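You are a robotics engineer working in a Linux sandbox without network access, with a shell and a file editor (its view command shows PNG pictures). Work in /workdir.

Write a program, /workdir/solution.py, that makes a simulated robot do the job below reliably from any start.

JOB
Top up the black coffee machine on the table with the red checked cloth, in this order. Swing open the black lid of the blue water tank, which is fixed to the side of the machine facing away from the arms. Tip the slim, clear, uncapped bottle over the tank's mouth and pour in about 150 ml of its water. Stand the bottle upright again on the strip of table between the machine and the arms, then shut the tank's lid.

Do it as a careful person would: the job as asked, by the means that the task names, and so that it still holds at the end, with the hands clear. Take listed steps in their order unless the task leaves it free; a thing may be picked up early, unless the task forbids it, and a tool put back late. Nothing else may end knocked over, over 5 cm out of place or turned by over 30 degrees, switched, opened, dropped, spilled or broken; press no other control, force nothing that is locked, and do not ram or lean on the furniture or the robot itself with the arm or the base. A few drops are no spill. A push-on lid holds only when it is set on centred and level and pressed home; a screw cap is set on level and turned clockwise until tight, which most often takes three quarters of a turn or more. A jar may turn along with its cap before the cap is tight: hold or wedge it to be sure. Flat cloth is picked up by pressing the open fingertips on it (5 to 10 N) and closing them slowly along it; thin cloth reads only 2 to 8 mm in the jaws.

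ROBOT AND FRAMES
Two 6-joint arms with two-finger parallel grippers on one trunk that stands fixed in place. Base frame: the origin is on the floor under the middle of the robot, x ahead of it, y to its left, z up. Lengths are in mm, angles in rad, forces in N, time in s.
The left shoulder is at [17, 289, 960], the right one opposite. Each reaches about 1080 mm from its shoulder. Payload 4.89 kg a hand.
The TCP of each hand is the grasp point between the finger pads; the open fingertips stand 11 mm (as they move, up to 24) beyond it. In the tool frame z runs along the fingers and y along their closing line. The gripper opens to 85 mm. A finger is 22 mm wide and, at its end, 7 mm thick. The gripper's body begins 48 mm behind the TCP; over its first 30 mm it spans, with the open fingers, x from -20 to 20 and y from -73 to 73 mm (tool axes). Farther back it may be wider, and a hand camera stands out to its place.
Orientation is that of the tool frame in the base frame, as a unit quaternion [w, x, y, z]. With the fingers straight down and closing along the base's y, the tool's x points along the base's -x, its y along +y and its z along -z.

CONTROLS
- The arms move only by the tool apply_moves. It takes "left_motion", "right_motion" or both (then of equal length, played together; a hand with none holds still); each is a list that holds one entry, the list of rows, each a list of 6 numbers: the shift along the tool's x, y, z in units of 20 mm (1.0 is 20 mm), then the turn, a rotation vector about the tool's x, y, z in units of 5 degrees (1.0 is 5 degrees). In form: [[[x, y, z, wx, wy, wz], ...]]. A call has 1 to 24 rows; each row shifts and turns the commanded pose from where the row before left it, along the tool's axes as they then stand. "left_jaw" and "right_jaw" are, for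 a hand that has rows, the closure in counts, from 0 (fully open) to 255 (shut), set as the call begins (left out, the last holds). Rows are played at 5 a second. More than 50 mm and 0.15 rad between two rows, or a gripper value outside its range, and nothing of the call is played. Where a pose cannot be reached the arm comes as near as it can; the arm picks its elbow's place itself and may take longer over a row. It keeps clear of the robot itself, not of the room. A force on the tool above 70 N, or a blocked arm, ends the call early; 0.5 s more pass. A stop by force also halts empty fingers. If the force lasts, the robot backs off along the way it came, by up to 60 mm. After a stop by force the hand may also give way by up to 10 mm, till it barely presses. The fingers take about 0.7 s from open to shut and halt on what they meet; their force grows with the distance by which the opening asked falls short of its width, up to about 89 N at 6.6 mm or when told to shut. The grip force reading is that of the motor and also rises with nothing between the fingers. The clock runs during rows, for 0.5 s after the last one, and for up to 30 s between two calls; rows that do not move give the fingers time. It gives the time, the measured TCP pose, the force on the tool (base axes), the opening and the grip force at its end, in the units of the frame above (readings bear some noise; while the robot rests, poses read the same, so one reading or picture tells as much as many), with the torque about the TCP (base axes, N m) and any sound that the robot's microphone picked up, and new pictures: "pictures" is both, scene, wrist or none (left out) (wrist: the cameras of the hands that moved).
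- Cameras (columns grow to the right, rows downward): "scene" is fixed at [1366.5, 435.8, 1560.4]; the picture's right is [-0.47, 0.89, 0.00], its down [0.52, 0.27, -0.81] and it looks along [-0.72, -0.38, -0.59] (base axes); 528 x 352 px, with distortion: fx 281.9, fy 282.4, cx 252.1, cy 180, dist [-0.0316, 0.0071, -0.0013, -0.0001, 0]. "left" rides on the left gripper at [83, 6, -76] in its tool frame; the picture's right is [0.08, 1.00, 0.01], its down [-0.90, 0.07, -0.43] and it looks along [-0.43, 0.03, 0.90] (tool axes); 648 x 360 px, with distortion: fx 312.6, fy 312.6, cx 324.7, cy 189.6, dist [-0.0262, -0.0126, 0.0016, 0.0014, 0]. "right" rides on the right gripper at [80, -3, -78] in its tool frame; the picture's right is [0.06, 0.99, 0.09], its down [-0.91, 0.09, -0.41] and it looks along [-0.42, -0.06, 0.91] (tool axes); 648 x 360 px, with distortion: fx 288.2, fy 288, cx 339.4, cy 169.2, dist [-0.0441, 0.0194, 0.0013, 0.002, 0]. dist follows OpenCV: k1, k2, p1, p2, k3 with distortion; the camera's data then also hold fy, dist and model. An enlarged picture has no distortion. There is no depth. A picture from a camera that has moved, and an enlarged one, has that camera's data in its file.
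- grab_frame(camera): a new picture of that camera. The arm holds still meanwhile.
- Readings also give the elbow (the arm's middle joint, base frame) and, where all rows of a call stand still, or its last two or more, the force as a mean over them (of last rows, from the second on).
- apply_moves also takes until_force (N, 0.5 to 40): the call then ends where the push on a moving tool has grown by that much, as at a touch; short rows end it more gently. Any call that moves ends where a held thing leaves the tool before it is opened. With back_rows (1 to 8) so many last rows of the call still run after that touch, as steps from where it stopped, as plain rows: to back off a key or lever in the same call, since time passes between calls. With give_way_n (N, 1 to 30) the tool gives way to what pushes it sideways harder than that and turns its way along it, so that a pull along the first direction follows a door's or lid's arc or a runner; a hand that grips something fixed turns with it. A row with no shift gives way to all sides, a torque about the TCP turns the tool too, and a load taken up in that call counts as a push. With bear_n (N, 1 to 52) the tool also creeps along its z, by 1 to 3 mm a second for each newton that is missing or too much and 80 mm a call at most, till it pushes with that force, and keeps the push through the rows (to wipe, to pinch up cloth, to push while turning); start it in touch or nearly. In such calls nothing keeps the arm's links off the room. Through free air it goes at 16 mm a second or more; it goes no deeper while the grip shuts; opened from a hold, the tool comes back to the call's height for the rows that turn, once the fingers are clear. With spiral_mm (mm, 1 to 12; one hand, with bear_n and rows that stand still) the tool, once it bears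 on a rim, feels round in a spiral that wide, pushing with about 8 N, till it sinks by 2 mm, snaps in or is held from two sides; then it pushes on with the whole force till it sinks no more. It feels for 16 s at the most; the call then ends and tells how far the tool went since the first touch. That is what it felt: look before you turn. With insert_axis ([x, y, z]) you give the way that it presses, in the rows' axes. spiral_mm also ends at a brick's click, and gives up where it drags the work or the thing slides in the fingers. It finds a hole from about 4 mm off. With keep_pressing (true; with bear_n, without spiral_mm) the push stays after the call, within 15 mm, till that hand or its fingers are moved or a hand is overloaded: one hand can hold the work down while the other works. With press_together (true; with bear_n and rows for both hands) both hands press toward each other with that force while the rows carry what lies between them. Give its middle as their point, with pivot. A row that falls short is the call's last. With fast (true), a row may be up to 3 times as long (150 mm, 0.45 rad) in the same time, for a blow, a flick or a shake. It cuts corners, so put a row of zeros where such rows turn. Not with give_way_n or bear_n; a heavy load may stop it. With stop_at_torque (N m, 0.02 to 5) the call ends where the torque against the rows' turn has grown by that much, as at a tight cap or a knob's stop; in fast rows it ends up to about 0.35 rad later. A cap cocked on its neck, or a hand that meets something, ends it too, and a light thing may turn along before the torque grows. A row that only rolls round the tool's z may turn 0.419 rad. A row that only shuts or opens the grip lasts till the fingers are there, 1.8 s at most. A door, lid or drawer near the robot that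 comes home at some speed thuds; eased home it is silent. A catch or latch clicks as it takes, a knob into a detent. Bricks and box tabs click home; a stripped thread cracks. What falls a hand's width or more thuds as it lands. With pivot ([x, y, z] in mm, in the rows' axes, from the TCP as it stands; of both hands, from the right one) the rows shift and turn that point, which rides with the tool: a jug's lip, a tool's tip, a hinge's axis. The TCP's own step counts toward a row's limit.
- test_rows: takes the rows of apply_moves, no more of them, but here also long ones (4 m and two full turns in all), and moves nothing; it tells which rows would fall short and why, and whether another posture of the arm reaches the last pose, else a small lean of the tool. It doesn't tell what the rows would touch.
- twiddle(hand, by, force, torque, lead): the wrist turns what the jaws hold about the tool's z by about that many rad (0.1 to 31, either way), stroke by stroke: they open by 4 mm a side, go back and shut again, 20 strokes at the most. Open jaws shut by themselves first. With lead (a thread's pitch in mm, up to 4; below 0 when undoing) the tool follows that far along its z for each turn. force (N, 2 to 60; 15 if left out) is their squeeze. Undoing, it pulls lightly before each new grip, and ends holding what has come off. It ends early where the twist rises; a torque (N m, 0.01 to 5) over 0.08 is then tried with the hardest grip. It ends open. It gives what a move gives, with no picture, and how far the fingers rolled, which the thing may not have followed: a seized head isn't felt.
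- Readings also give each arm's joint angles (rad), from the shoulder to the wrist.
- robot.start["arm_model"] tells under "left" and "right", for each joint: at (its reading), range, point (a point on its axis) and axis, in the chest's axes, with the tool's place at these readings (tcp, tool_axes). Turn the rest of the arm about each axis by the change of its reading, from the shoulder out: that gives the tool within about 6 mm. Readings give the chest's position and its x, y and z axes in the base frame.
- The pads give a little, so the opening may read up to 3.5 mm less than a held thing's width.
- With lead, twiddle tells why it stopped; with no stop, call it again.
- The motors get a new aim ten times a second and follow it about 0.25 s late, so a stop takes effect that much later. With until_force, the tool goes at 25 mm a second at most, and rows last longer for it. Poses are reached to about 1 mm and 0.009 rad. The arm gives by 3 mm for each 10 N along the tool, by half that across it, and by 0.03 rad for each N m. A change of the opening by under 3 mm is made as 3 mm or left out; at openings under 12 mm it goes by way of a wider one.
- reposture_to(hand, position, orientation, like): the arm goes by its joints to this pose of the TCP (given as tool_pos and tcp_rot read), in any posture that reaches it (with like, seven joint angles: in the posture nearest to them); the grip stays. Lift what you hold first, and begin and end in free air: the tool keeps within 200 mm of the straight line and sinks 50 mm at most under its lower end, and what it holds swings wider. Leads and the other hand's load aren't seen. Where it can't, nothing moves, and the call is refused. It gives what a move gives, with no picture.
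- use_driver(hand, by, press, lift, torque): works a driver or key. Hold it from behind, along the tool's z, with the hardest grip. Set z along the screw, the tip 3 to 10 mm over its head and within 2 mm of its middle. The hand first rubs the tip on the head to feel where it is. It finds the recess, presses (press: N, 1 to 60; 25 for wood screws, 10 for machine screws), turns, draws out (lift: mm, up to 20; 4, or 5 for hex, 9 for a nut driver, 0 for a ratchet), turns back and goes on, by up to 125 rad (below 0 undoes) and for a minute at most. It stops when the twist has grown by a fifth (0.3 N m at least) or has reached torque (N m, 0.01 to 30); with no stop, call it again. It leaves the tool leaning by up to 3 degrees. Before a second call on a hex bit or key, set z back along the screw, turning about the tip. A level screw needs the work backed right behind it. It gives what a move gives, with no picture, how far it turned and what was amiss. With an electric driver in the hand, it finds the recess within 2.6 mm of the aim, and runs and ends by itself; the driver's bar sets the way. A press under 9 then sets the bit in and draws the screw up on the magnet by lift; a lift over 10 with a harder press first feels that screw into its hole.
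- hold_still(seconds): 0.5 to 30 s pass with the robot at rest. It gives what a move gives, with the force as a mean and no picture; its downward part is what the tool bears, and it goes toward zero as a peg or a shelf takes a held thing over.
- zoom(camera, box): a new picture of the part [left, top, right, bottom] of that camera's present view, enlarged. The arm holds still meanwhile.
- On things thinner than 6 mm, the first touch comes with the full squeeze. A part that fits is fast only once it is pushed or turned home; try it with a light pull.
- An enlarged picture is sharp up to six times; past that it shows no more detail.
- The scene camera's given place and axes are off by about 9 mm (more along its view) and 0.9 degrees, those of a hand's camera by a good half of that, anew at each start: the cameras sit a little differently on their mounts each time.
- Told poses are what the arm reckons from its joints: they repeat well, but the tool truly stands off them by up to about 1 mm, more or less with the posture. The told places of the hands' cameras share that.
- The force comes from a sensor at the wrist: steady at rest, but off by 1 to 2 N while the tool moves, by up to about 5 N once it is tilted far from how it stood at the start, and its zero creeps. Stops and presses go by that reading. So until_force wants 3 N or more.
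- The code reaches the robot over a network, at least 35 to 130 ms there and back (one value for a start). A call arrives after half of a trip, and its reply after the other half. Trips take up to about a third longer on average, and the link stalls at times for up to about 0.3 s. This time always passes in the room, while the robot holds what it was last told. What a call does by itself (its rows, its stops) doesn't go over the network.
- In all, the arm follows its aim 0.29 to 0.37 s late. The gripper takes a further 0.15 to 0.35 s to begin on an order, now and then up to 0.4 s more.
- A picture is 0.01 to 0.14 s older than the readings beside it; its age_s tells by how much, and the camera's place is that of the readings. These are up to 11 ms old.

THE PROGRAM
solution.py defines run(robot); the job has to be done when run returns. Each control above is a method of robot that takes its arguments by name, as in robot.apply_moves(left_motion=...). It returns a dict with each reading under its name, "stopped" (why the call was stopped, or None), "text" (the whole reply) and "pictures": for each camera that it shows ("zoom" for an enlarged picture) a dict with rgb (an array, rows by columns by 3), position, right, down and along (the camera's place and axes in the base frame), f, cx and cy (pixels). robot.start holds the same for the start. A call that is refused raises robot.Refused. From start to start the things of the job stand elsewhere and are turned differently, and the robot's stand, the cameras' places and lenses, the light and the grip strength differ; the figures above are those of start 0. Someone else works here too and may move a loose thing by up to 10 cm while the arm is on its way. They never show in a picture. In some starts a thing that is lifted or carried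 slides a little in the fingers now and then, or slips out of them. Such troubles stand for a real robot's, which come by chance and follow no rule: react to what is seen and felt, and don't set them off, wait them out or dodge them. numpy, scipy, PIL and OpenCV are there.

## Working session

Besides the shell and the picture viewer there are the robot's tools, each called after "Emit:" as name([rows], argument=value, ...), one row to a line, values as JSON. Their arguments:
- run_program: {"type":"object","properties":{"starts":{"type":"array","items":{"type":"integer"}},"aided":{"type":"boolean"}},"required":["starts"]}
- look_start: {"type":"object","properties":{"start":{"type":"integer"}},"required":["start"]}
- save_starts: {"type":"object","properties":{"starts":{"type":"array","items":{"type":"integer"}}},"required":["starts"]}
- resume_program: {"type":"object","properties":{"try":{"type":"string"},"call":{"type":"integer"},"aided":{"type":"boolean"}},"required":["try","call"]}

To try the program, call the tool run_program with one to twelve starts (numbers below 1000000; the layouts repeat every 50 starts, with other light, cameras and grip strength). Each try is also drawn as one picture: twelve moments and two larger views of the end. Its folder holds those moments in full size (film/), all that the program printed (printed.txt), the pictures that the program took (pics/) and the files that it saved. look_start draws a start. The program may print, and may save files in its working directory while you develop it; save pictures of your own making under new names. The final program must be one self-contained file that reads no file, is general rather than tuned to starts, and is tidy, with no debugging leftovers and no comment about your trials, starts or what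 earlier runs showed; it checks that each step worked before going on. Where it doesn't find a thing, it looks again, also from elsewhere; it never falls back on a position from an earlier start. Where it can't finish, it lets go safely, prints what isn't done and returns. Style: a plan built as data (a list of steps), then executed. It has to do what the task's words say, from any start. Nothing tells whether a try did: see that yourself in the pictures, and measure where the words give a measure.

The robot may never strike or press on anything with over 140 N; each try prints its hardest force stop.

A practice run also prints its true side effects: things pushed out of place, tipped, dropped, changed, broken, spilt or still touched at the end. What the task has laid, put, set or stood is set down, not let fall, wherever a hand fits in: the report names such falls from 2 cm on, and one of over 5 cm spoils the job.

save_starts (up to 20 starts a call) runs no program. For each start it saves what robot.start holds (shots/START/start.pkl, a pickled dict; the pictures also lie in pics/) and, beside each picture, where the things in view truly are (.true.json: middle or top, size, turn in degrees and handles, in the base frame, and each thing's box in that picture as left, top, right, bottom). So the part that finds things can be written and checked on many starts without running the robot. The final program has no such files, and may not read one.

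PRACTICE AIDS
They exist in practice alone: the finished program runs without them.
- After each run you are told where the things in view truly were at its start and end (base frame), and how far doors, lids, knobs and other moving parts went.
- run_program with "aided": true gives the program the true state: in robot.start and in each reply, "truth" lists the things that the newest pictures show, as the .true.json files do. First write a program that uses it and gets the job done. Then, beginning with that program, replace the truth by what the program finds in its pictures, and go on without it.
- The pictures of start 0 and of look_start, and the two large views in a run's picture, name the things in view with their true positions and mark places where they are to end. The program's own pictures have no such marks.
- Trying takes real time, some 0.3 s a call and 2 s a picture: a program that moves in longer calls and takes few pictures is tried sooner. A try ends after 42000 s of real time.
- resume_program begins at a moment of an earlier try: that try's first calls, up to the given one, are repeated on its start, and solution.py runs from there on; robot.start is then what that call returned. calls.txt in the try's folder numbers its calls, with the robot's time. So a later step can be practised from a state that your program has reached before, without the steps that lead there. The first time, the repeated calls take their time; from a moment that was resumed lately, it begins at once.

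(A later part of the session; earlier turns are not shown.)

Emit:
run_program(starts=[101,103,105,106,108,110,111,113,118,125,112,114], aided=true)

```text
start 101: the program ran to its end; ended at 707 s after 481 calls; force stops 0; side effects: none; picture: runs/017_start101/film.png
truly, at the start (base frame, mm): water tank lid middle [784.0, 11.0, 1083.0], turned to 14.6 degrees (shut 0.0, open 80.0); soda bottle middle [690.0, 454.0, 825.0], turned 23.0 degrees; coffee machine water tank middle [781.0, 15.0, 931.0], turned 129.0 degrees; coffee table top [579.0, 327.0, 728.0], turned 39.0 degrees; wooden stirrer middle [608.0, 178.0, 1161.0], turned -141.0 degrees; sugar sachet middle [612.0, 184.0, 1156.0], turned -138.0 degrees; sugar sachet middle [604.0, 177.0, 1144.0], turned -140.0 degrees; sugar sachet middle [610.0, 182.0, 1150.0], turned -142.0 degrees; wooden stirrer middle [616.0, 169.0, 1161.0], turned -141.0 degrees; sugar sachet middle [607.0, 179.0, 1138.0], turned -138.0 degrees; sugar sachet middle [609.0, 181.0, 1133.0], turned -138.0 degrees; sugar sachet middle [602.0, 176.0, 1127.0], turned -141.0 degrees; sugar sachet middle [598.0, 172.0, 1121.0], turned -141.0 degrees; wooden stirrer middle [623.0, 159.0, 1161.0], turned -141.0 degrees; wooden stirrer middle [631.0, 150.0, 1161.0], turned -141.0 degrees; sugar sachet middle [626.0, 143.0, 1156.0], turned -144.0 degrees
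truly, at the end (base frame, mm): water tank lid middle [784.0, 11.0, 1068.0], turned to -0.0 degrees (shut 0.0, open 80.0); soda bottle middle [728.0, 447.0, 825.0], turned -150.0 degrees; coffee machine water tank middle [781.0, 15.0, 931.0], turned 129.0 degrees; coffee table top [579.0, 327.0, 728.0], turned 39.0 degrees; sugar sachet middle [612.0, 184.0, 1156.0], turned -138.0 degrees; wooden stirrer middle [608.0, 178.0, 1161.0], turned -141.0 degrees; wooden stirrer middle [616.0, 169.0, 1161.0], turned -141.0 degrees
truly, parts that move: water tank lid turns from 0 (shut) to 80 (open) degrees: 14.6 at the start, -0 to 80 on the way, -0 at the end; coffee machine power switch turns from 0 (shut) to 90 (open) degrees: 90 at the start, 90 to 90 on the way, 90 at the end; hot water button slides from 0 (shut) to 4 (open) mm: -0 at the start, -0 to -0 on the way, -0 at the end; large coffee button slides from 0 (shut) to 4 (open) mm: -0 at the start, -0 to -0 on the way, -0 at the end; small coffee button slides from 0 (shut) to 4 (open) mm: -0 at the start, -0 to -0 on the way, -0 at the end; capsule flap turns from 0 (shut) to 85 (open) degrees: -0 at the start, -0 to -0 on the way, -0 at the end; used capsule drawer slides from 0 (shut) to 100 (open) mm: 0 at the start, 0 to 0 on the way, 0 at the end
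 arm was blocked (forearm on something outside); the commanded pose is now the measured one
Could not stand the bottle on the strip: the bottle did not meet the table at the expected height.
52 grip 0.17 slide [ 38.25   0.89 -13.31  -0.37  17.57  -0.72] err [-6.4  0.2 31.2  4.1] first [-2.    0.88 -8.01 -5.69] 76.0
   stop 477.1 stopped in row 24 (right hand): the force on the tool changed by as much as was asked; the commanded pose now lies on the row's line, as far along as the tool got
jaw 85.2 0.1 [-2.74 -4.19  4.99]
53 sees_bottle [0.3] [ 197.6  -241.16] err [-1.48 -1.55] 
leg left [ -0.91   0.    -0.42 105.  ] [-195. -317.] None
Could not stand the bottle on the strip: the left hand has no room at the bottle's place.
54 find_bottle [0.22] [ 201.75 -239.3 ] err [2.68 0.31] 
55 find_bottle [0.21 0.47] [ 201.35 -239.98] err [ 2.28 -0.36] 
leg left [ -0.91   0.    -0.42 105.  ] [-195. -317.] None
56 find_bottle [0.46] [ 193.48 -243.2 ] err [-5.6  -3.59] 
57 find_bottle [0.36 0.51] [ 195.22 -240.03] err [-3.86 -0.42] 
58 sees_bottle [0.4] [ 201.71 -238.51] err [2.63 1.1 ] 
59 sees_bottle [0.35] [ 199.06 -242.16] err [-0.02 -2.55] 
empty [-1.26  0.11  1.67]
jaw 78.0 51.4 [-2.2   0.7   3.97]
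   stop 549.0 stopped in row 14 (left hand): the held thing left the tool; the commanded pose is now the measured one
jaw 85.2 0.1 [-1.77  1.1   0.15]
Could not stand the bottle on the strip: the bottle did not stay in the hand.
60 find_bottle [0.39] [ 196.52 -243.21] err [-2.72 -2.19] 
61 find_bottle [0.37 0.41] [ 199.16 -241.1 ] err [-0.07 -0.08] 
leg left [ -0.95   0.    -0.33 105.  ] [-195. -317.] None
62 find_bottle [0.47] [ 196.11 -244.6 ] err [-3.13 -3.58] 
63 find_bottle [0.4 0.5] [ 198.87 -241.44] err [-0.37 -0.42] 
64 sees_bottle [0.37] [ 200.83 -240.29] err [1.59 0.73] 
65 sees_bottle [0.42] [ 199.62 -240.43] err [0.39 0.59] 
empty [-1.88  1.2   0.77]
jaw 76.0 57.7 [-1.92  1.01  1.07]
lifted [-1.83  1.38 -1.92]
66 grip 0.21 slide [ 0.88  1.59 -2.55  0.05  5.04 -0.17] err [-3.8   1.42 -2.74  0.89] first [-0.2  -0.13 -2.8   5.91] 76.0
   stop 643.0 stopped in row 11 (left hand): the force on the tool changed by as much as was asked; the commanded pose now lies on the row's line, as far along as the tool got
jaw 85.2 0.0 [-1.1   0.27  2.19]
67 sees_bottle [0.26] [-195.12 -318.7 ] err [0.36 0.08] 
-- stand the bottle on the strip True 542 650.6
   heard 699.1 heard: click
-- shut the tank's lid True 99 702.5
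-- move the hands clear True 10 707.4
The job is done.

start 103: the program ran to its end; ended at 437 s after 321 calls; force stops 0; side effects: none; picture: runs/017_start103/film.png
truly, at the start (base frame, mm): water tank lid middle [623.0, 219.0, 1069.0], turned to -0.0 degrees (shut 0.0, open 80.0); soda bottle middle [662.0, -176.0, 826.0], turned -142.0 degrees; coffee machine water tank middle [626.0, 215.0, 931.0], turned -53.0 degrees; coffee table top [821.0, -102.0, 728.0], turned -143.0 degrees; paper cup middle [639.0, 80.0, 1243.0], turned -180.0 degrees; paper cup middle [639.0, 80.0, 1208.0], turned -180.0 degrees; paper cup middle [639.0, 80.0, 1174.0], turned -180.0 degrees; capsule flap middle [588.0, 3.0, 1038.0], turned to -0.0 degrees (shut 0.0, open 85.0); paper cup middle [639.0, 80.0, 1139.0], turned -180.0 degrees; paper cup middle [697.0, 130.0, 1243.0], turned -180.0 degrees; paper cup middle [709.0, -7.0, 1139.0], turned 178.0 degrees; paper cup middle [697.0, 130.0, 1208.0], turned -180.0 degrees; small coffee button middle [685.0, -43.0, 1039.0], slid to -0.0 (shut 0.0, open 4.0); paper cup middle [697.0, 130.0, 1174.0], turned -180.0 degrees; paper cup middle [697.0, 130.0, 1139.0], turned -180.0 degrees; large coffee button middle [685.0, -43.0, 999.0], slid to -0.0 (shut 0.0, open 4.0)
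truly, at the end (base frame, mm): water tank lid middle [623.0, 219.0, 1069.0], turned to -0.0 degrees (shut 0.0, open 80.0); soda bottle middle [672.0, -218.0, 826.0], turned -155.0 degrees; coffee machine water tank middle [626.0, 215.0, 931.0], turned -53.0 degrees; coffee table top [821.0, -102.0, 728.0], turned -143.0 degrees
truly, parts that move: water tank lid turns from 0 (shut) to 80 (open) degrees: -0 at the start, -0 to 80 on the way, -0 at the end; capsule flap turns from 0 (shut) to 85 (open) degrees: -0 at the start, -0 to -0 on the way, -0 at the end; small coffee button slides from 0 (shut) to 4 (open) mm: -0 at the start, -0 to -0 on the way, -0 at the end; large coffee button slides from 0 (shut) to 4 (open) mm: -0 at the start, -0 to -0 on the way, -0 at the end; hot water button slides from 0 (shut) to 4 (open) mm: -0 at the start, -0 to -0 on the way, -0 at the end; coffee machine power switch turns from 0 (shut) to 90 (open) degrees: 90 at the start, 90 to 90 on the way, 90 at the end; used capsule drawer slides from 0 (shut) to 100 (open) mm: 0 at the start, 0 to 0 on the way, 0 at the end
fit 3 0.08 [-3.17 -0.97 -4.32]
fit 7 0.35 [-0.42  0.27 -0.26]
fit 11 0.41 [-0.49  0.53  0.03]
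10 survey [0.34 0.   0.4  0.   0.42 0.64 0.35 0.52] [-175.7  -278.64] err [ 1.33 -0.04] 
-- find the machine and the bottle True 179 91.3
   stop 164.5 stopped in row 4 (left hand): the force on the tool changed by as much as was asked; the commanded pose now lies on the row's line, as far along as the tool got
-- open the tank's lid True 189 175.0
leg right [ -0.95   0.    -0.33 105.  ] [-195. -317.] [-1.52  4.93  1.13  0.64]
11 find_bottle [0.42] [-177.81 -279.36] err [-0.78 -0.76] 
12 find_bottle [0.41 0.67] [-177.41 -279.62] err [-0.37 -1.02] 
13 sees_bottle [0.55] [-180.09 -278.45] err [-3.05  0.15] 
14 sees_bottle [0.63] [-179.64 -278.29] err [-2.6   0.31] 
empty [ 0.49 -0.92 -1.22]
jaw 78.9 36.9 [-0.46  1.13  1.07]
lifted [ 0.9  -0.71 -4.82]
-- pick up the bottle True 92 220.6
20 grip 0.44 slide [-1.24 -0.54 -0.42  0.05  0.31 -0.15] err [ 0.97 -0.11  0.31  0.26] first [ 1.01  0.46 -0.99  0.28] 78.9
WATER [261. 267.] [0.21 0.16] expected 0 fill [261. 266.] poured 0.0 tilt 0.0 extra 0.0
26 grip 0.44 slide [-1.11 -0.33 -0.48  0.08  0.24 -0.22] err [ 1.51 -0.21 -0.12  0.02] first [ 1.64  0.16 -1.31  0.14] 78.9
WATER [191. 202.] [0.17 0.19] expected 60 fill [261. 266.] poured 69.0 tilt 89.9 extra 0.0
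32 grip 0.42 slide [-1.01 -0.69 -1.14 -0.   -0.46  0.01] err [ 1.43 -0.66  0.39  0.16] first [ 2.11  0.03 -0.96  0.33] 78.9
WATER [132. 143.] [0.14 0.18] expected 129 fill [261. 266.] poured 128.0 tilt 93.8 extra -0.6
38 grip 0.44 slide [-1.11 -0.82 -1.75  0.02 -0.25 -0.06] err [-0.13 -0.69  0.29 -0.53] first [ 1.12  0.14 -1.33 -0.38] 78.9
WATER [114. 120.] [0.12 0.16] expected 149 fill [261. 266.] poured 147.0 tilt 95.7 extra -0.5
Poured 147 ml.
-- pour 150 ml into the tank True 2142 333.9
39 grip 0.43 slide [-1.07 -0.74 -1.85 -0.04 -0.47  0.1 ] err [ 2.62 -0.56 -0.45 -0.62] first [ 3.94  0.16 -2.1  -0.25] 77.1
   stop 367.9 stopped in row 11 (right hand): the force on the tool changed by as much as was asked; the commanded pose now lies on the row's line, as far along as the tool got
jaw 85.2 0.1 [ 1.07 -1.41 -0.83]
40 sees_bottle [0.5] [-196.35 -318.57] err [-1.78 -0.52] 
-- stand the bottle on the strip True 130 374.9
   heard 429.2 heard: click
-- shut the tank's lid True 161 432.8
-- move the hands clear True 11 437.4
The job is done.

start 105: the program ran to its end; ended at 506 s after 367 calls; force stops 0; side effects: none; picture: runs/017_start105/film.png
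truly, at the start (base frame, mm): water tank lid middle [639.0, -121.0, 1059.0], turned to -0.0 degrees (shut 0.0, open 80.0); soda bottle middle [302.0, 188.0, 816.0], turned -94.0 degrees; coffee machine water tank middle [634.0, -120.0, 921.0], turned 171.0 degrees; coffee table top [274.0, -25.0, 718.0], turned 81.0 degrees; paper cup middle [524.0, -108.0, 1233.0], turned 44.0 degrees; sugar sachet middle [433.0, -130.0, 1147.0], turned -102.0 degrees; wooden stirrer middle [432.0, -121.0, 1151.0], turned -99.0 degrees; wooden stirrer middle [420.0, -119.0, 1151.0], turned -99.0 degrees; wooden stirrer middle [408.0, -117.0, 1151.0], turned -99.0 degrees; wooden stirrer middle [396.0, -116.0, 1151.0], turned -99.0 degrees; paper cup middle [524.0, -108.0, 1198.0], turned 44.0 degrees; sugar sachet middle [433.0, -125.0, 1135.0], turned -95.0 degrees; sugar sachet middle [435.0, -115.0, 1141.0], turned -103.0 degrees; sugar sachet middle [396.0, -108.0, 1147.0], turned -96.0 degrees; sugar sachet middle [395.0, -111.0, 1141.0], turned -100.0 degrees; sugar sachet middle [394.0, -119.0, 1135.0], turned -97.0 degrees
truly, at the end (base frame, mm): water tank lid middle [639.0, -121.0, 1059.0], turned to 0.0 degrees (shut 0.0, open 80.0); soda bottle middle [305.0, 161.0, 816.0], turned -88.0 degrees; coffee machine water tank middle [634.0, -120.0, 921.0], turned 171.0 degrees; coffee table top [274.0, -25.0, 718.0], turned 81.0 degrees; sugar sachet middle [433.0, -130.0, 1147.0], turned -102.0 degrees; wooden stirrer middle [432.0, -121.0, 1151.0], turned -99.0 degrees; wooden stirrer middle [420.0, -119.0, 1151.0], turned -99.0 degrees; wooden stirrer middle [408.0, -117.0, 1151.0], turned -99.0 degrees; wooden stirrer middle [396.0, -116.0, 1151.0], turned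 -99.0 degrees; paper cup middle [524.0, -108.0, 1233.0], turned 44.0 degrees; sugar sachet middle [435.0, -115.0, 1141.0], turned -103.0 degrees
truly, parts that move: water tank lid turns from 0 (shut) to 80 (open) degrees: -0 at the start, -0 to 80 on the way, 0 at the end; small coffee button slides from 0 (shut) to 4 (open) mm: -0 at the start, -0 to -0 on the way, -0 at the end; capsule flap turns from 0 (shut) to 85 (open) degrees: -0 at the start, -0 to -0 on the way, -0 at the end; large coffee button slides from 0 (shut) to 4 (open) mm: -0 at the start, -0 to -0 on the way, -0 at the end; hot water button slides from 0 (shut) to 4 (open) mm: -0 at the start, -0 to -0 on the way, -0 at the end; coffee machine power switch turns from 0 (shut) to 90 (open) degrees: 90 at the start, 90 to 90 on the way, 90 at the end; used capsule drawer slides from 0 (shut) to 100 (open) mm: 0 at the start, 0 to 0 on the way, 0 at the end
6]
jaw 79.2 74.7 [0.02 0.38 3.51]
lifted [-0.86 -0.65 -0.75]
-- pick up the bottle True 170 253.1
24 grip 0.27 slide [ 1.19  0.29 -3.55 -0.02 -2.04 -0.06] err [-3.98 -0.27  0.58  0.63] first [-1.75 -0.   -1.75  0.02] 79.2
WATER [220. 249.] [0.18 0.18] expected 0 fill [230. 249.] poured 0.0 tilt 0.0 extra 0.0
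30 grip 0.26 slide [ 2.02  0.09 -2.23  0.06 -0.91  0.15] err [-2.19 -0.62  0.51  0.04] first [-1.06 -0.47 -2.14 -0.43] 79.2
WATER [145. 166.] [0.17 0.18] expected 60 fill [230. 249.] poured 83.0 tilt 91.2 extra 0.0
36 grip 0.27 slide [ 1.17 -0.03 -3.39 -0.01 -1.3  -0.06] err [-4.    0.15  0.25  0.29] first [-1.64  0.1  -1.99 -0.1 ] 79.2
WATER [103. 121.] [0.1  0.15] expected 136 fill [230. 249.] poured 128.0 tilt 95.7 extra -1.5
42 grip 0.27 slide [ 2.16  0.68 -2.65 -0.12 -1.45 -0.36] err [-2.24 -0.92  1.03  0.13] first [-0.96 -0.37 -1.89 -0.01] 79.2
WATER [85. 97.] [0.15 0.12] expected 149 fill [230. 249.] poured 148.0 tilt 97.3 extra -0.9
Poured 148 ml.
-- pour 150 ml into the tank True 2105 356.2
43 grip 0.38 slide [ -4.23   0.71 -21.22  -0.11 -15.36  -0.53] err [-17.36  -0.59   0.62 -11.76] first [-1.42 -0.08 -1.93  0.3 ] 79.2
   stop 385.3 stopped in row 10 (left hand): the force on the tool changed by as much as was asked; the commanded pose now lies on the row's line, as far along as the tool got
jaw 85.3 0.0 [-1.09  0.75  2.14]
44 sees_bottle [0.63] [-234.25 -290.34] err [-0.78  3.67] MOVED [-38.46  22.99]
45 find_bottle [0.55] [-231.34 -296.38] err [ 2.13 -2.37] 
46 find_bottle [0.55 0.59] [-231.11 -296.3 ] err [ 2.35 -2.3 ] 
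leg left [ 0.97  0.   -0.22 75.  ] [-195. -317.] None
47 find_bottle [0.57] [-230.63 -296.14] err [ 2.84 -2.14] 
48 find_bottle [0.55 0.41] [-231.3  -294.45] err [ 2.16 -0.44] 
49 sees_bottle [0.63] [-232.07 -294.  ] err [1.39 0.01] 
50 sees_bottle [0.6] [-233.35 -293.49] err [0.11 0.51] 
empty [-0.18  1.42  3.23]
jaw 78.8 69.9 [0.05 2.05 3.35]
lifted [-0.79  0.63  0.41]
51 grip 0.24 slide [-0.5  -0.97 -2.15  0.12  2.34  0.48] err [-3.86  0.94 -0.85 -1.46] first [-0.77  0.16 -0.8   0.75] 78.8
   stop 449.7 stopped in row 11 (left hand): the force on the tool changed by as much as was asked; the commanded pose now lies on the row's line, as far along as the tool got
jaw 85.3 0.0 [-0.39  0.88  3.81]
52 sees_bottle [0.72] [-195.54 -314.65] err [-1.09  1.42] 
-- stand the bottle on the strip True 282 456.9
   heard 499.1 heard: click
-- shut the tank's lid True 122 502.2
-- move the hands clear True 10 506.2
The job is done.

start 106: the program ran to its end; ended at 438 s after 307 calls; force stops 0; side effects: none; picture: runs/017_start106/film.png
truly, at the start (base frame, mm): water tank lid middle [791.0, -178.0, 1080.0], turned to 13.5 degrees (shut 0.0, open 80.0); soda bottle middle [516.0, 104.0, 823.0], turned -25.0 degrees; coffee machine water tank middle [786.0, -176.0, 929.0], turned 165.0 degrees; coffee table top [437.0, -47.0, 726.0], turned 75.0 degrees; wooden stirrer middle [550.0, -149.0, 1159.0], turned -104.0 degrees; sugar sachet middle [550.0, -142.0, 1154.0], turned -101.0 degrees; sugar sachet middle [550.0, -145.0, 1148.0], turned -105.0 degrees; sugar sachet middle [547.0, -153.0, 1142.0], turned -103.0 degrees; wooden stirrer middle [562.0, -152.0, 1159.0], turned -104.0 degrees; sugar sachet middle [548.0, -149.0, 1136.0],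 turned -101.0 degrees; wooden stirrer middle [574.0, -155.0, 1159.0], turned -105.0 degrees; sugar sachet middle [549.0, -147.0, 1130.0], turned -101.0 degrees; sugar sachet middle [547.0, -154.0, 1125.0], turned -104.0 degrees; sugar sachet middle [546.0, -160.0, 1119.0], turned -104.0 degrees; wooden stirrer middle [585.0, -158.0, 1159.0], turned -104.0 degrees; sugar sachet middle [585.0, -167.0, 1154.0], turned -108.0 degrees
truly, at the end (base frame, mm): water tank lid middle [791.0, -178.0, 1066.0], turned to 0.0 degrees (shut 0.0, open 80.0); soda bottle middle [483.0, 137.0, 823.0], turned -10.0 degrees; coffee machine water tank middle [786.0, -176.0, 929.0], turned 165.0 degrees; coffee table top [437.0, -47.0, 726.0], turned 75.0 degrees; wooden stirrer middle [550.0, -149.0, 1159.0], turned -104.0 degrees; sugar sachet middle [585.0, -167.0, 1154.0], turned -108.0 degrees; wooden stirrer middle [562.0, -152.0, 1159.0], turned -104.0 degrees; sugar sachet middle [547.0, -153.0, 1142.0], turned -103.0 degrees; wooden stirrer middle [574.0, -155.0, 1159.0], turned -105.0 degrees; sugar sachet middle [546.0, -160.0, 1119.0], turned -104.0 degrees; wooden stirrer middle [585.0, -158.0, 1159.0], turned -104.0 degrees; sugar sachet middle [550.0, -145.0, 1148.0], turned -105.0 degrees; sugar sachet middle [550.0, -142.0, 1154.0], turned -101.0 degrees; sugar sachet middle [548.0, -149.0, 1136.0], turned -101.0 degrees; sugar sachet middle [547.0, -154.0, 1125.0], turned -104.0 degrees; sugar sachet middle [586.0, -162.0, 1142.0], turned -101.0 degrees
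truly, parts that move: water tank lid turns from 0 (shut) to 80 (open) degrees: 13.5 at the start, 0 to 80 on the way, 0 at the end; capsule flap turns from 0 (shut) to 85 (open) degrees: -0 at the start, -0 to -0 on the way, -0 at the end; small coffee button slides from 0 (shut) to 4 (open) mm: -0 at the start, -0 to -0 on the way, -0 at the end; large coffee button slides from 0 (shut) to 4 (open) mm: -0 at the start, -0 to -0 on the way, -0 at the end; hot water button slides from 0 (shut) to 4 (open) mm: -0 at the start, -0 to -0 on the way, -0 at the end; coffee machine power switch turns from 0 (shut) to 90 (open) degrees: 90 at the start, 90 to 90 on the way, 90 at the end; used capsule drawer slides from 0 (shut) to 100 (open) mm: 0 at the start, 0 to 0 on the way, 0 at the end
fit 3 0.10 [ 3.66 -3.54 -3.56]
fit 7 0.20 [ 0.23  0.09 -0.6 ]
fit 11 0.26 [ 0.19  0.34 -0.73]
10 survey [0.38 0.36 0.31 0.51 0.39 0.12 0.43 0.31] [-171.83 -279.71] err [-0.96 -0.83] 
-- find the machine and the bottle True 167 81.3
   stop 142.0 stopped in row 16 (right hand): the force on the tool changed by as much as was asked; the commanded pose now lies on the row's line, as far along as the tool got
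-- open the tank's lid True 157 150.9
leg right [ -0.91   0.    -0.42 105.  ] [-195. -317.] [-1.4  10.68 -1.22  0.16]
11 find_bottle [0.43] [-173.02 -278.46] err [-2.15  0.42] 
12 find_bottle [0.4  0.48] [-172.21 -277.96] err [-1.34  0.91] 
13 sees_bottle [0.33] [-174.31 -277.62] err [-3.44  1.26] 
14 sees_bottle [0.29] [-174.52 -278.23] err [-3.65  0.65] 
empty [-0.51  1.65  0.37]
jaw 79.6 94.3 [-0.79  1.23  1.26]
lifted [-0.4   1.17 -2.66]
-- pick up the bottle True 96 194.5
20 grip 0.43 slide [-0.3  -0.32  0.75 -0.02  0.25  0.05] err [-0.4  -0.77 -0.25 -0.03] first [-1.17 -0.47 -0.21 -0.08] 79.6
WATER [219. 224.] [0.16 0.22] expected 0 fill [219. 224.] poured 0.0 tilt 0.0 extra 0.0
26 grip 0.43 slide [-0.52 -0.18  1.06 -0.04  0.44  0.08] err [ 0.23 -0.29 -0.8   0.19] first [-0.89 -0.12 -0.82  0.09] 79.6
WATER [149. 147.] [0.18 0.19] expected 60 fill [219. 224.] poured 73.0 tilt 92.2 extra 0.0
32 grip 0.42 slide [-0.64 -0.29  1.02 -0.01  0.15  0.01] err [ 0.06 -0.13 -0.13 -0.28] first [-1.12  0.15 -0.28 -0.33] 79.6
WATER [81. 80.] [0.18 0.18] expected 133 fill [219. 224.] poured 142.0 tilt 96.8 extra -0.9
38 grip 0.42 slide [-0.54 -0.42  0.28 -0.15  1.22  0.34] err [-1.04 -0.03 -0.12 -0.16] first [-1.35  0.34 -0.53 -0.3 ] 79.6
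WATER [73. 77.] [0.18 0.16] expected 150 fill [219. 224.] poured 147.0 tilt 97.4 extra -1.6
Poured 147 ml.
-- pour 150 ml into the tank True 2184 321.6
39 grip 0.26 slide [-0.77  0.21  0.76 -0.17  1.88  0.38] err [0.4  0.14 0.38 0.16] first [-0.36 -0.13 -0.01 -0.14] 79.6
   stop 370.4 stopped in row 12 (right hand): the force on the tool changed by as much as was asked; the commanded pose now lies on the row's line, as far along as the tool got
jaw 85.3 0.0 [0.07 1.09 0.77]
40 sees_bottle [0.25] [-195.93 -318.86] err [-1.46  0.28] 
-- stand the bottle on the strip True 178 377.7
   heard 429.1 heard: click
-- shut the tank's lid True 158 432.5
-- move the hands clear True 14 437.9
The job is done.

start 108: the program ran to its end; ended at 390 s after 291 calls; force stops 0; side effects: none; picture: runs/017_start108/film.png
truly, at the start (base frame, mm): water tank lid middle [691.0, -69.0, 1064.0], turned to 8.8 degrees (shut 0.0, open 80.0); soda bottle middle [386.0, 179.0, 812.0], turned 13.0 degrees; coffee machine water tank middle [686.0, -68.0, 918.0], turned 174.0 degrees; coffee table top [322.0, 10.0, 715.0], turned 84.0 degrees; paper cup middle [475.0, 28.0, 1126.0], turned 47.0 degrees; wooden stirrer middle [449.0, -74.0, 1148.0], turned -96.0 degrees; paper cup middle [580.0, 16.0, 1229.0], turned 47.0 degrees; sugar sachet middle [447.0, -67.0, 1143.0], turned -93.0 degrees; wooden stirrer middle [460.0, -76.0, 1148.0], turned -96.0 degrees; paper cup middle [580.0, 16.0, 1195.0], turned 47.0 degrees; sugar sachet middle [447.0, -70.0, 1137.0], turned -97.0 degrees; wooden stirrer middle [472.0, -77.0, 1148.0], turned -97.0 degrees; sugar sachet middle [446.0, -78.0, 1131.0], turned -95.0 degrees; wooden stirrer middle [484.0, -79.0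, 1148.0], turned -96.0 degrees; sugar sachet middle [485.0, -87.0, 1143.0], turned -100.0 degrees; sugar sachet middle [446.0, -75.0, 1125.0], turned -93.0 degrees
truly, at the end (base frame, mm): water tank lid middle [691.0, -69.0, 1055.0], turned to -0.0 degrees (shut 0.0, open 80.0); soda bottle middle [335.0, 124.0, 812.0], turned 10.0 degrees; coffee machine water tank middle [686.0, -68.0, 918.0], turned 174.0 degrees; coffee table top [322.0, 10.0, 715.0], turned 84.0 degrees
truly, parts that move: water tank lid turns from 0 (shut) to 80 (open) degrees: 8.8 at the start, -0 to 80 on the way, -0 at the end; capsule flap turns from 0 (shut) to 85 (open) degrees: -0 at the start, -0 to -0 on the way, -0 at the end; small coffee button slides from 0 (shut) to 4 (open) mm: -0 at the start, -0 to -0 on the way, -0 at the end; large coffee button slides from 0 (shut) to 4 (open) mm: -0 at the start, -0 to -0 on the way, -0 at the end; hot water button slides from 0 (shut) to 4 (open) mm: -0 at the start, -0 to -0 on the way, -0 at the end; coffee machine power switch turns from 0 (shut) to 90 (open) degrees: 90 at the start, 90 to 90 on the way, 90 at the end; used capsule drawer slides from 0 (shut) to 100 (open) mm: 0 at the start, 0 to 0 on the way, 0 at the end
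fit 3 0.15 [ 0.69 -0.93 -6.04]
fit 7 0.17 [-1.52  1.29 -0.46]
fit 11 0.24 [-1.27  1.11 -0.34]
10 survey [0.33 0.39 0.07 0.39 0.37 0.2  0.51 0.32] [-177.98 -271.47] err [2.44 0.53] 
-- find the machine and the bottle True 183 77.3
   stop 149.2 stopped in row 5 (right hand): the force on the tool changed by as much as was asked; the commanded pose now lies on the row's line, as far along as the tool got
-- open the tank's lid True 196 157.8
leg left [ 0.95  0.   -0.33 75.  ] [-120. -317.] [-1.41 -2.93  1.44  2.87]
11 find_bottle [0.45] [-176.09 -272.82] err [ 4.33 -0.82] 
12 find_bottle [0.43 0.52] [-176.5  -273.28] err [ 3.92 -1.27] 
13 sees_bottle [0.41] [-178.12 -272.36] err [ 2.3  -0.35] 
14 sees_bottle [0.5] [-179.93 -271.59] err [0.48 0.42] 
empty [ 0.7  -0.96  1.76]
jaw 79.6 50.1 [ 0.65 -1.04  2.49]
lifted [ 0.2  -1.6  -1.87]
-- pick up the bottle True 97 196.8
20 grip 0.36 slide [-0.12  0.29  0.15 -0.04 -0.25 -0.12] err [-2.61 -0.23 -0.83 -0.06] first [-2.8   0.01 -0.68  0.02] 79.6
WATER [242. 247.] [0.17 0.18] expected 0 fill [242. 247.] poured 0.0 tilt 0.0 extra 0.0
26 grip 0.36 slide [-0.5   0.3   0.29 -0.02 -0.19 -0.05] err [-3.48 -0.85 -1.11  0.26] first [-3.67 -0.57 -0.56  0.27] 79.6
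WATER [162. 174.] [0.16 0.14] expected 60 fill [242. 247.] poured 74.0 tilt 90.9 extra 0.0
32 grip 0.35 slide [ 0.06 -0.02  0.24  0.06 -0.17  0.16] err [-3.01  0.28 -0.78 -0.11] first [-3.32  0.32 -0.77 -0.31] 79.6
WATER [ 98. 108.] [0.15 0.2 ] expected 133 fill [242. 247.] poured 140.0 tilt 95.2 extra -0.9
38 grip 0.33 slide [ 0.03  0.08 -0.1   0.05 -0.49  0.15] err [-2.65 -0.05 -0.72 -0.02] first [-2.75  0.1  -0.81 -0.26] 79.6
WATER [ 88. 100.] [0.12 0.2 ] expected 150 fill [242. 247.] poured 148.0 tilt 96.2 extra -1.4
Poured 148 ml.
-- pour 150 ml into the tank True 2200 301.4
39 grip 0.25 slide [ 0.77 -0.7   2.03  0.18 -0.98  0.52] err [-0.25  0.11  0.08  0.21] first [-2.81 -0.37 -0.02  0.56] 79.6
   stop 331.6 stopped in row 11 (left hand): the force on the tool changed by as much as was asked; the commanded pose now lies on the row's line, as far along as the tool got
jaw 85.2 0.1 [ 0.19 -1.58  2.51]
40 sees_bottle [0.53] [-119.89 -316.53] err [ 0.09 -0.1 ] 
-- stand the bottle on the strip True 111 338.6
   heard 381.6 heard: click
-- shut the tank's lid True 127 384.9
-- move the hands clear True 12 390.1
The job is done.

start 110: the program ran to its end; ended at 439 s after 333 calls; force stops 0; side effects: none; picture: runs/017_start110/film.png
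truly, at the start (base frame, mm): water tank lid middle [706.0, 39.0, 1074.0], turned to 10.1 degrees (shut 0.0, open 80.0); soda bottle middle [381.0, 207.0, 820.0], turned -126.0 degrees; coffee machine water tank middle [701.0, 39.0, 926.0], turned 176.0 degrees; coffee table top [334.0, 100.0, 723.0], turned 86.0 degrees; wooden stirrer middle [464.0, 21.0, 1156.0], turned -93.0 degrees; wooden stirrer middle [476.0, 20.0, 1156.0], turned -93.0 degrees; sugar sachet middle [462.0, 28.0, 1151.0], turned -90.0 degrees; sugar sachet middle [462.0, 17.0, 1139.0], turned -92.0 degrees; sugar sachet middle [462.0, 25.0, 1145.0], turned -94.0 degrees; wooden stirrer middle [488.0, 20.0, 1156.0], turned -94.0 degrees; sugar sachet middle [462.0, 21.0, 1133.0], turned -90.0 degrees; sugar sachet middle [501.0, 11.0, 1151.0], turned -97.0 degrees; wooden stirrer middle [500.0, 19.0, 1156.0], turned -93.0 degrees; sugar sachet middle [462.0, 15.0, 1122.0], turned -93.0 degrees; sugar sachet middle [462.0, 23.0, 1128.0], turned -90.0 degrees; sugar sachet middle [461.0, 10.0, 1116.0], turned -93.0 degrees
truly, at the end (base frame, mm): water tank lid middle [706.0, 39.0, 1063.0], turned to -0.0 degrees (shut 0.0, open 80.0); soda bottle middle [339.0, 189.0, 820.0], turned -141.0 degrees; coffee machine water tank middle [701.0, 39.0, 926.0], turned 176.0 degrees; paper cup middle [474.0, 126.0, 1134.0], turned 63.0 degrees
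truly, parts that move: water tank lid turns from 0 (shut) to 80 (open) degrees: 10.1 at the start, 0 to 80 on the way, -0 at the end; capsule flap turns from 0 (shut) to 85 (open) degrees: -0 at the start, -0 to -0 on the way, -0 at the end; small coffee button slides from 0 (shut) to 4 (open) mm: -0 at the start, -0 to -0 on the way, -0 at the end; large coffee button slides from 0 (shut) to 4 (open) mm: -0 at the start, -0 to -0 on the way, -0 at the end; hot water button slides from 0 (shut) to 4 (open) mm: -0 at the start, -0 to -0 on the way, -0 at the end; used capsule drawer slides from 0 (shut) to 100 (open) mm: 0 at the start, 0 to 0 on the way, 0 at the end; coffee machine power switch turns from 0 (shut) to 90 (open) degrees: 90 at the start, 90 to 90 on the way, 90 at the end
17.36 -275.28] err [-3.02  1.02] 
-- find the machine and the bottle True 219 94.8
   stop 165.6 stopped in row 4 (right hand): the force on the tool changed by as much as was asked; the commanded pose now lies on the row's line, as far along as the tool got
-- open the tank's lid True 185 174.3
leg left [ -0.91   0.    -0.42 105.  ] [ -95. -317.] [-1.6  -1.51  1.14  3.12]
11 find_bottle [0.44] [-112.1  -277.16] err [ 2.24 -0.86] 
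12 find_bottle [0.42 0.65] [-113.74 -276.23] err [0.6  0.07] 
13 sees_bottle [0.56] [-109.41 -274.24] err [4.93 2.05] 
14 sees_bottle [0.53] [-114.17 -275.92] err [0.17 0.38] 
empty [-1.34  1.25 -0.3 ]
jaw 76.0 92.5 [-1.34  1.9   0.13]
lifted [-1.34  1.37 -4.68]
-- pick up the bottle True 98 214.3
20 grip 0.42 slide [-4.22 -0.58  0.93  0.15  6.   -0.37] err [ 0.69 -0.95 -0.06  0.46] first [-0.77 -0.29 -3.64 -1.74] 76.0
WATER [276. 281.] [0.17 0.16] expected 0 fill [276. 281.] poured 0.0 tilt 0.0 extra 0.0
Could not pour 150 ml into the tank: the bottle has slid in the hand.
26 grip 0.42 slide [-3.1  -0.71  0.31 -0.04  4.16 -0.02] err [-0.22 -0.34 -0.42 -0.45] first [-1.04  0.37 -3.2  -2.38] 76.0
WATER [272. 272.] [0.18 0.16] expected 0 fill [276. 281.] poured 5.0 tilt 0.0 extra 0.0
32 grip 0.42 slide [-2.79 -0.75  0.81 -0.06  3.82  0.03] err [ 0.88 -0.58 -1.    0.07] first [-0.32  0.16 -3.23 -1.69] 76.0
WATER [203. 200.] [0.18 0.17] expected 65 fill [276. 281.] poured 76.0 tilt 89.5 extra 0.0
38 grip 0.42 slide [-3.17 -0.61  0.85 -0.06  3.8   0.02] err [ 0.72 -0.21 -1.53 -0.59] first [-0.62  0.39 -4.11 -2.33] 76.0
WATER [153. 147.] [0.16 0.18] expected 134 fill [276. 281.] poured 128.0 tilt 93.1 extra -0.6
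44 grip 0.41 slide [-3.32 -0.58  0.69 -0.08  3.94  0.07] err [ 0.4  -0.61 -1.35  0.14] first [-0.83 -0.05 -4.15 -1.73] 76.0
WATER [128. 123.] [0.13 0.2 ] expected 149 fill [276. 281.] poured 155.0 tilt 94.7 extra -0.2
Poured 155 ml.
-- pour 150 ml into the tank True 2330 349.0
45 grip 0.34 slide [-3.49 -0.69  1.06 -0.21  4.68  0.33] err [ 0.6  -0.49 -0.56 -0.77] first [-0.95  0.13 -3.39 -3.95] 76.0
   stop 377.5 stopped in row 11 (left hand): the force on the tool changed by as much as was asked; the commanded pose now lies on the row's line, as far along as the tool got
jaw 85.1 0.0 [-0.9   0.64 -0.58]
46 sees_bottle [0.46] [ -96.12 -316.09] err [-2.44  0.96] 
-- stand the bottle on the strip True 106 384.9
   heard 430.4 heard: click
-- shut the tank's lid True 132 433.5
-- move the hands clear True 13 438.5
The job is done.

start 111: the program ran to its end; ended at 409 s after 288 calls; force stops 0; side effects: none; picture: runs/017_start111/film.png
truly, at the start (base frame, mm): water tank lid middle [768.0, -76.0, 1068.0], turned to 8.3 degrees (shut 0.0, open 80.0); soda bottle middle [440.0, 131.0, 817.0], turned 124.0 degrees; coffee machine water tank middle [763.0, -76.0, 922.0], turned 175.0 degrees; coffee table top [398.0, -4.0, 719.0], turned 85.0 degrees; wooden stirrer middle [526.0, -87.0, 1152.0], turned -95.0 degrees; sugar sachet middle [524.0, -80.0, 1148.0], turned -92.0 degrees; sugar sachet middle [524.0, -82.0, 1142.0], turned -96.0 degrees; wooden stirrer middle [538.0, -88.0, 1152.0], turned -95.0 degrees; sugar sachet middle [523.0, -91.0, 1136.0], turned -94.0 degrees; sugar sachet middle [524.0, -87.0, 1130.0], turned -92.0 degrees; wooden stirrer middle [550.0, -89.0, 1152.0], turned -95.0 degrees; sugar sachet middle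 [524.0, -84.0, 1124.0], turned -92.0 degrees; sugar sachet middle [523.0, -92.0, 1118.0], turned -95.0 degrees; sugar sachet middle [523.0, -98.0, 1112.0], turned -95.0 degrees; wooden stirrer middle [561.0, -90.0, 1152.0], turned -95.0 degrees; sugar sachet middle [563.0, -98.0, 1148.0], turned -98.0 degrees
truly, at the end (base frame, mm): water tank lid middle [768.0, -76.0, 1060.0], turned to -0.0 degrees (shut 0.0, open 80.0); soda bottle middle [409.0, 131.0, 817.0], turned 123.0 degrees; coffee machine water tank middle [763.0, -76.0, 922.0], turned 175.0 degrees; coffee table top [398.0, -4.0, 719.0], turned 85.0 degrees
truly, parts that move: water tank lid turns from 0 (shut) to 80 (open) degrees: 8.3 at the start, -0 to 80 on the way, -0 at the end; capsule flap turns from 0 (shut) to 85 (open) degrees: -0 at the start, -0 to -0 on the way, -0 at the end; small coffee button slides from 0 (shut) to 4 (open) mm: -0 at the start, -0 to -0 on the way, -0 at the end; large coffee button slides from 0 (shut) to 4 (open) mm: -0 at the start, -0 to -0 on the way, -0 at the end; hot water button slides from 0 (shut) to 4 (open) mm: -0 at the start, -0 to -0 on the way, -0 at the end; used capsule drawer slides from 0 (shut) to 100 (open) mm: 0 at the start, 0 to 0 on the way, 0 at the end; coffee machine power switch turns from 0 (shut) to 90 (open) degrees: 90 at the start, 90 to 90 on the way, 90 at the end
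fit 3 0.10 [-1.91 -3.09  5.41]
fit 7 0.41 [-0.36  0.11 -0.3 ]
fit 11 0.44 [-0.29  0.49 -0.83]
10 survey [0.24 0.23 0.22 0.36 0.27 0.32 0.13 0.24] [-145.2  -287.16] err [-1.12  0.02] 
-- find the machine and the bottle True 164 77.4
   stop 156.2 stopped in row 5 (right hand): the force on the tool changed by as much as was asked; the commanded pose now lies on the row's line, as far along as the tool got
-- open the tank's lid True 218 165.9
leg left [ 0.95  0.   -0.33 75.  ] [-145. -317.] [-1.4  -0.52  1.43  0.  ]
11 find_bottle [0.4] [-142.12 -288.01] err [ 1.95 -0.83] 
12 find_bottle [0.4  0.68] [-142.59 -287.85] err [ 1.49 -0.67] 
13 sees_bottle [0.57] [-144.12 -285.6 ] err [-0.05  1.59] 
14 sees_bottle [0.66] [-144.06 -285.81] err [0.02 1.37] 
empty [0.49 3.51 1.36]
jaw 79.2 77.3 [-0.78  4.32  1.32]
lifted [-0.28  3.24 -2.6 ]
-- pick up the bottle True 90 203.8
20 grip 0.33 slide [-1.82  0.4  -0.25  0.02  3.89  0.05] err [-3.53 -0.67 -3.31 -0.54] first [-1.29 -0.25 -1.53  0.11] 79.2
WATER [224. 244.] [0.11 0.11] expected 0 fill [234. 244.] poured 0.0 tilt 0.0 extra 0.0
26 grip 0.30 slide [-2.23  1.91 -0.65  0.09  5.33  0.26] err [-4.41 -2.21 -3.67  0.05] first [-1.13 -0.2  -1.57  0.56] 79.2
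WATER [156. 173.] [0.13 0.05] expected 60 fill [234. 244.] poured 75.0 tilt 91.2 extra 0.0
32 grip 0.31 slide [-2.63  1.33 -0.65  0.12  5.51  0.36] err [-4.77 -0.78 -4.55  0.22] first [-1.34  0.69 -2.05  0.56] 79.2
WATER [104. 109.] [0.11 0.08] expected 134 fill [234. 244.] poured 133.0 tilt 95.6 extra -1.0
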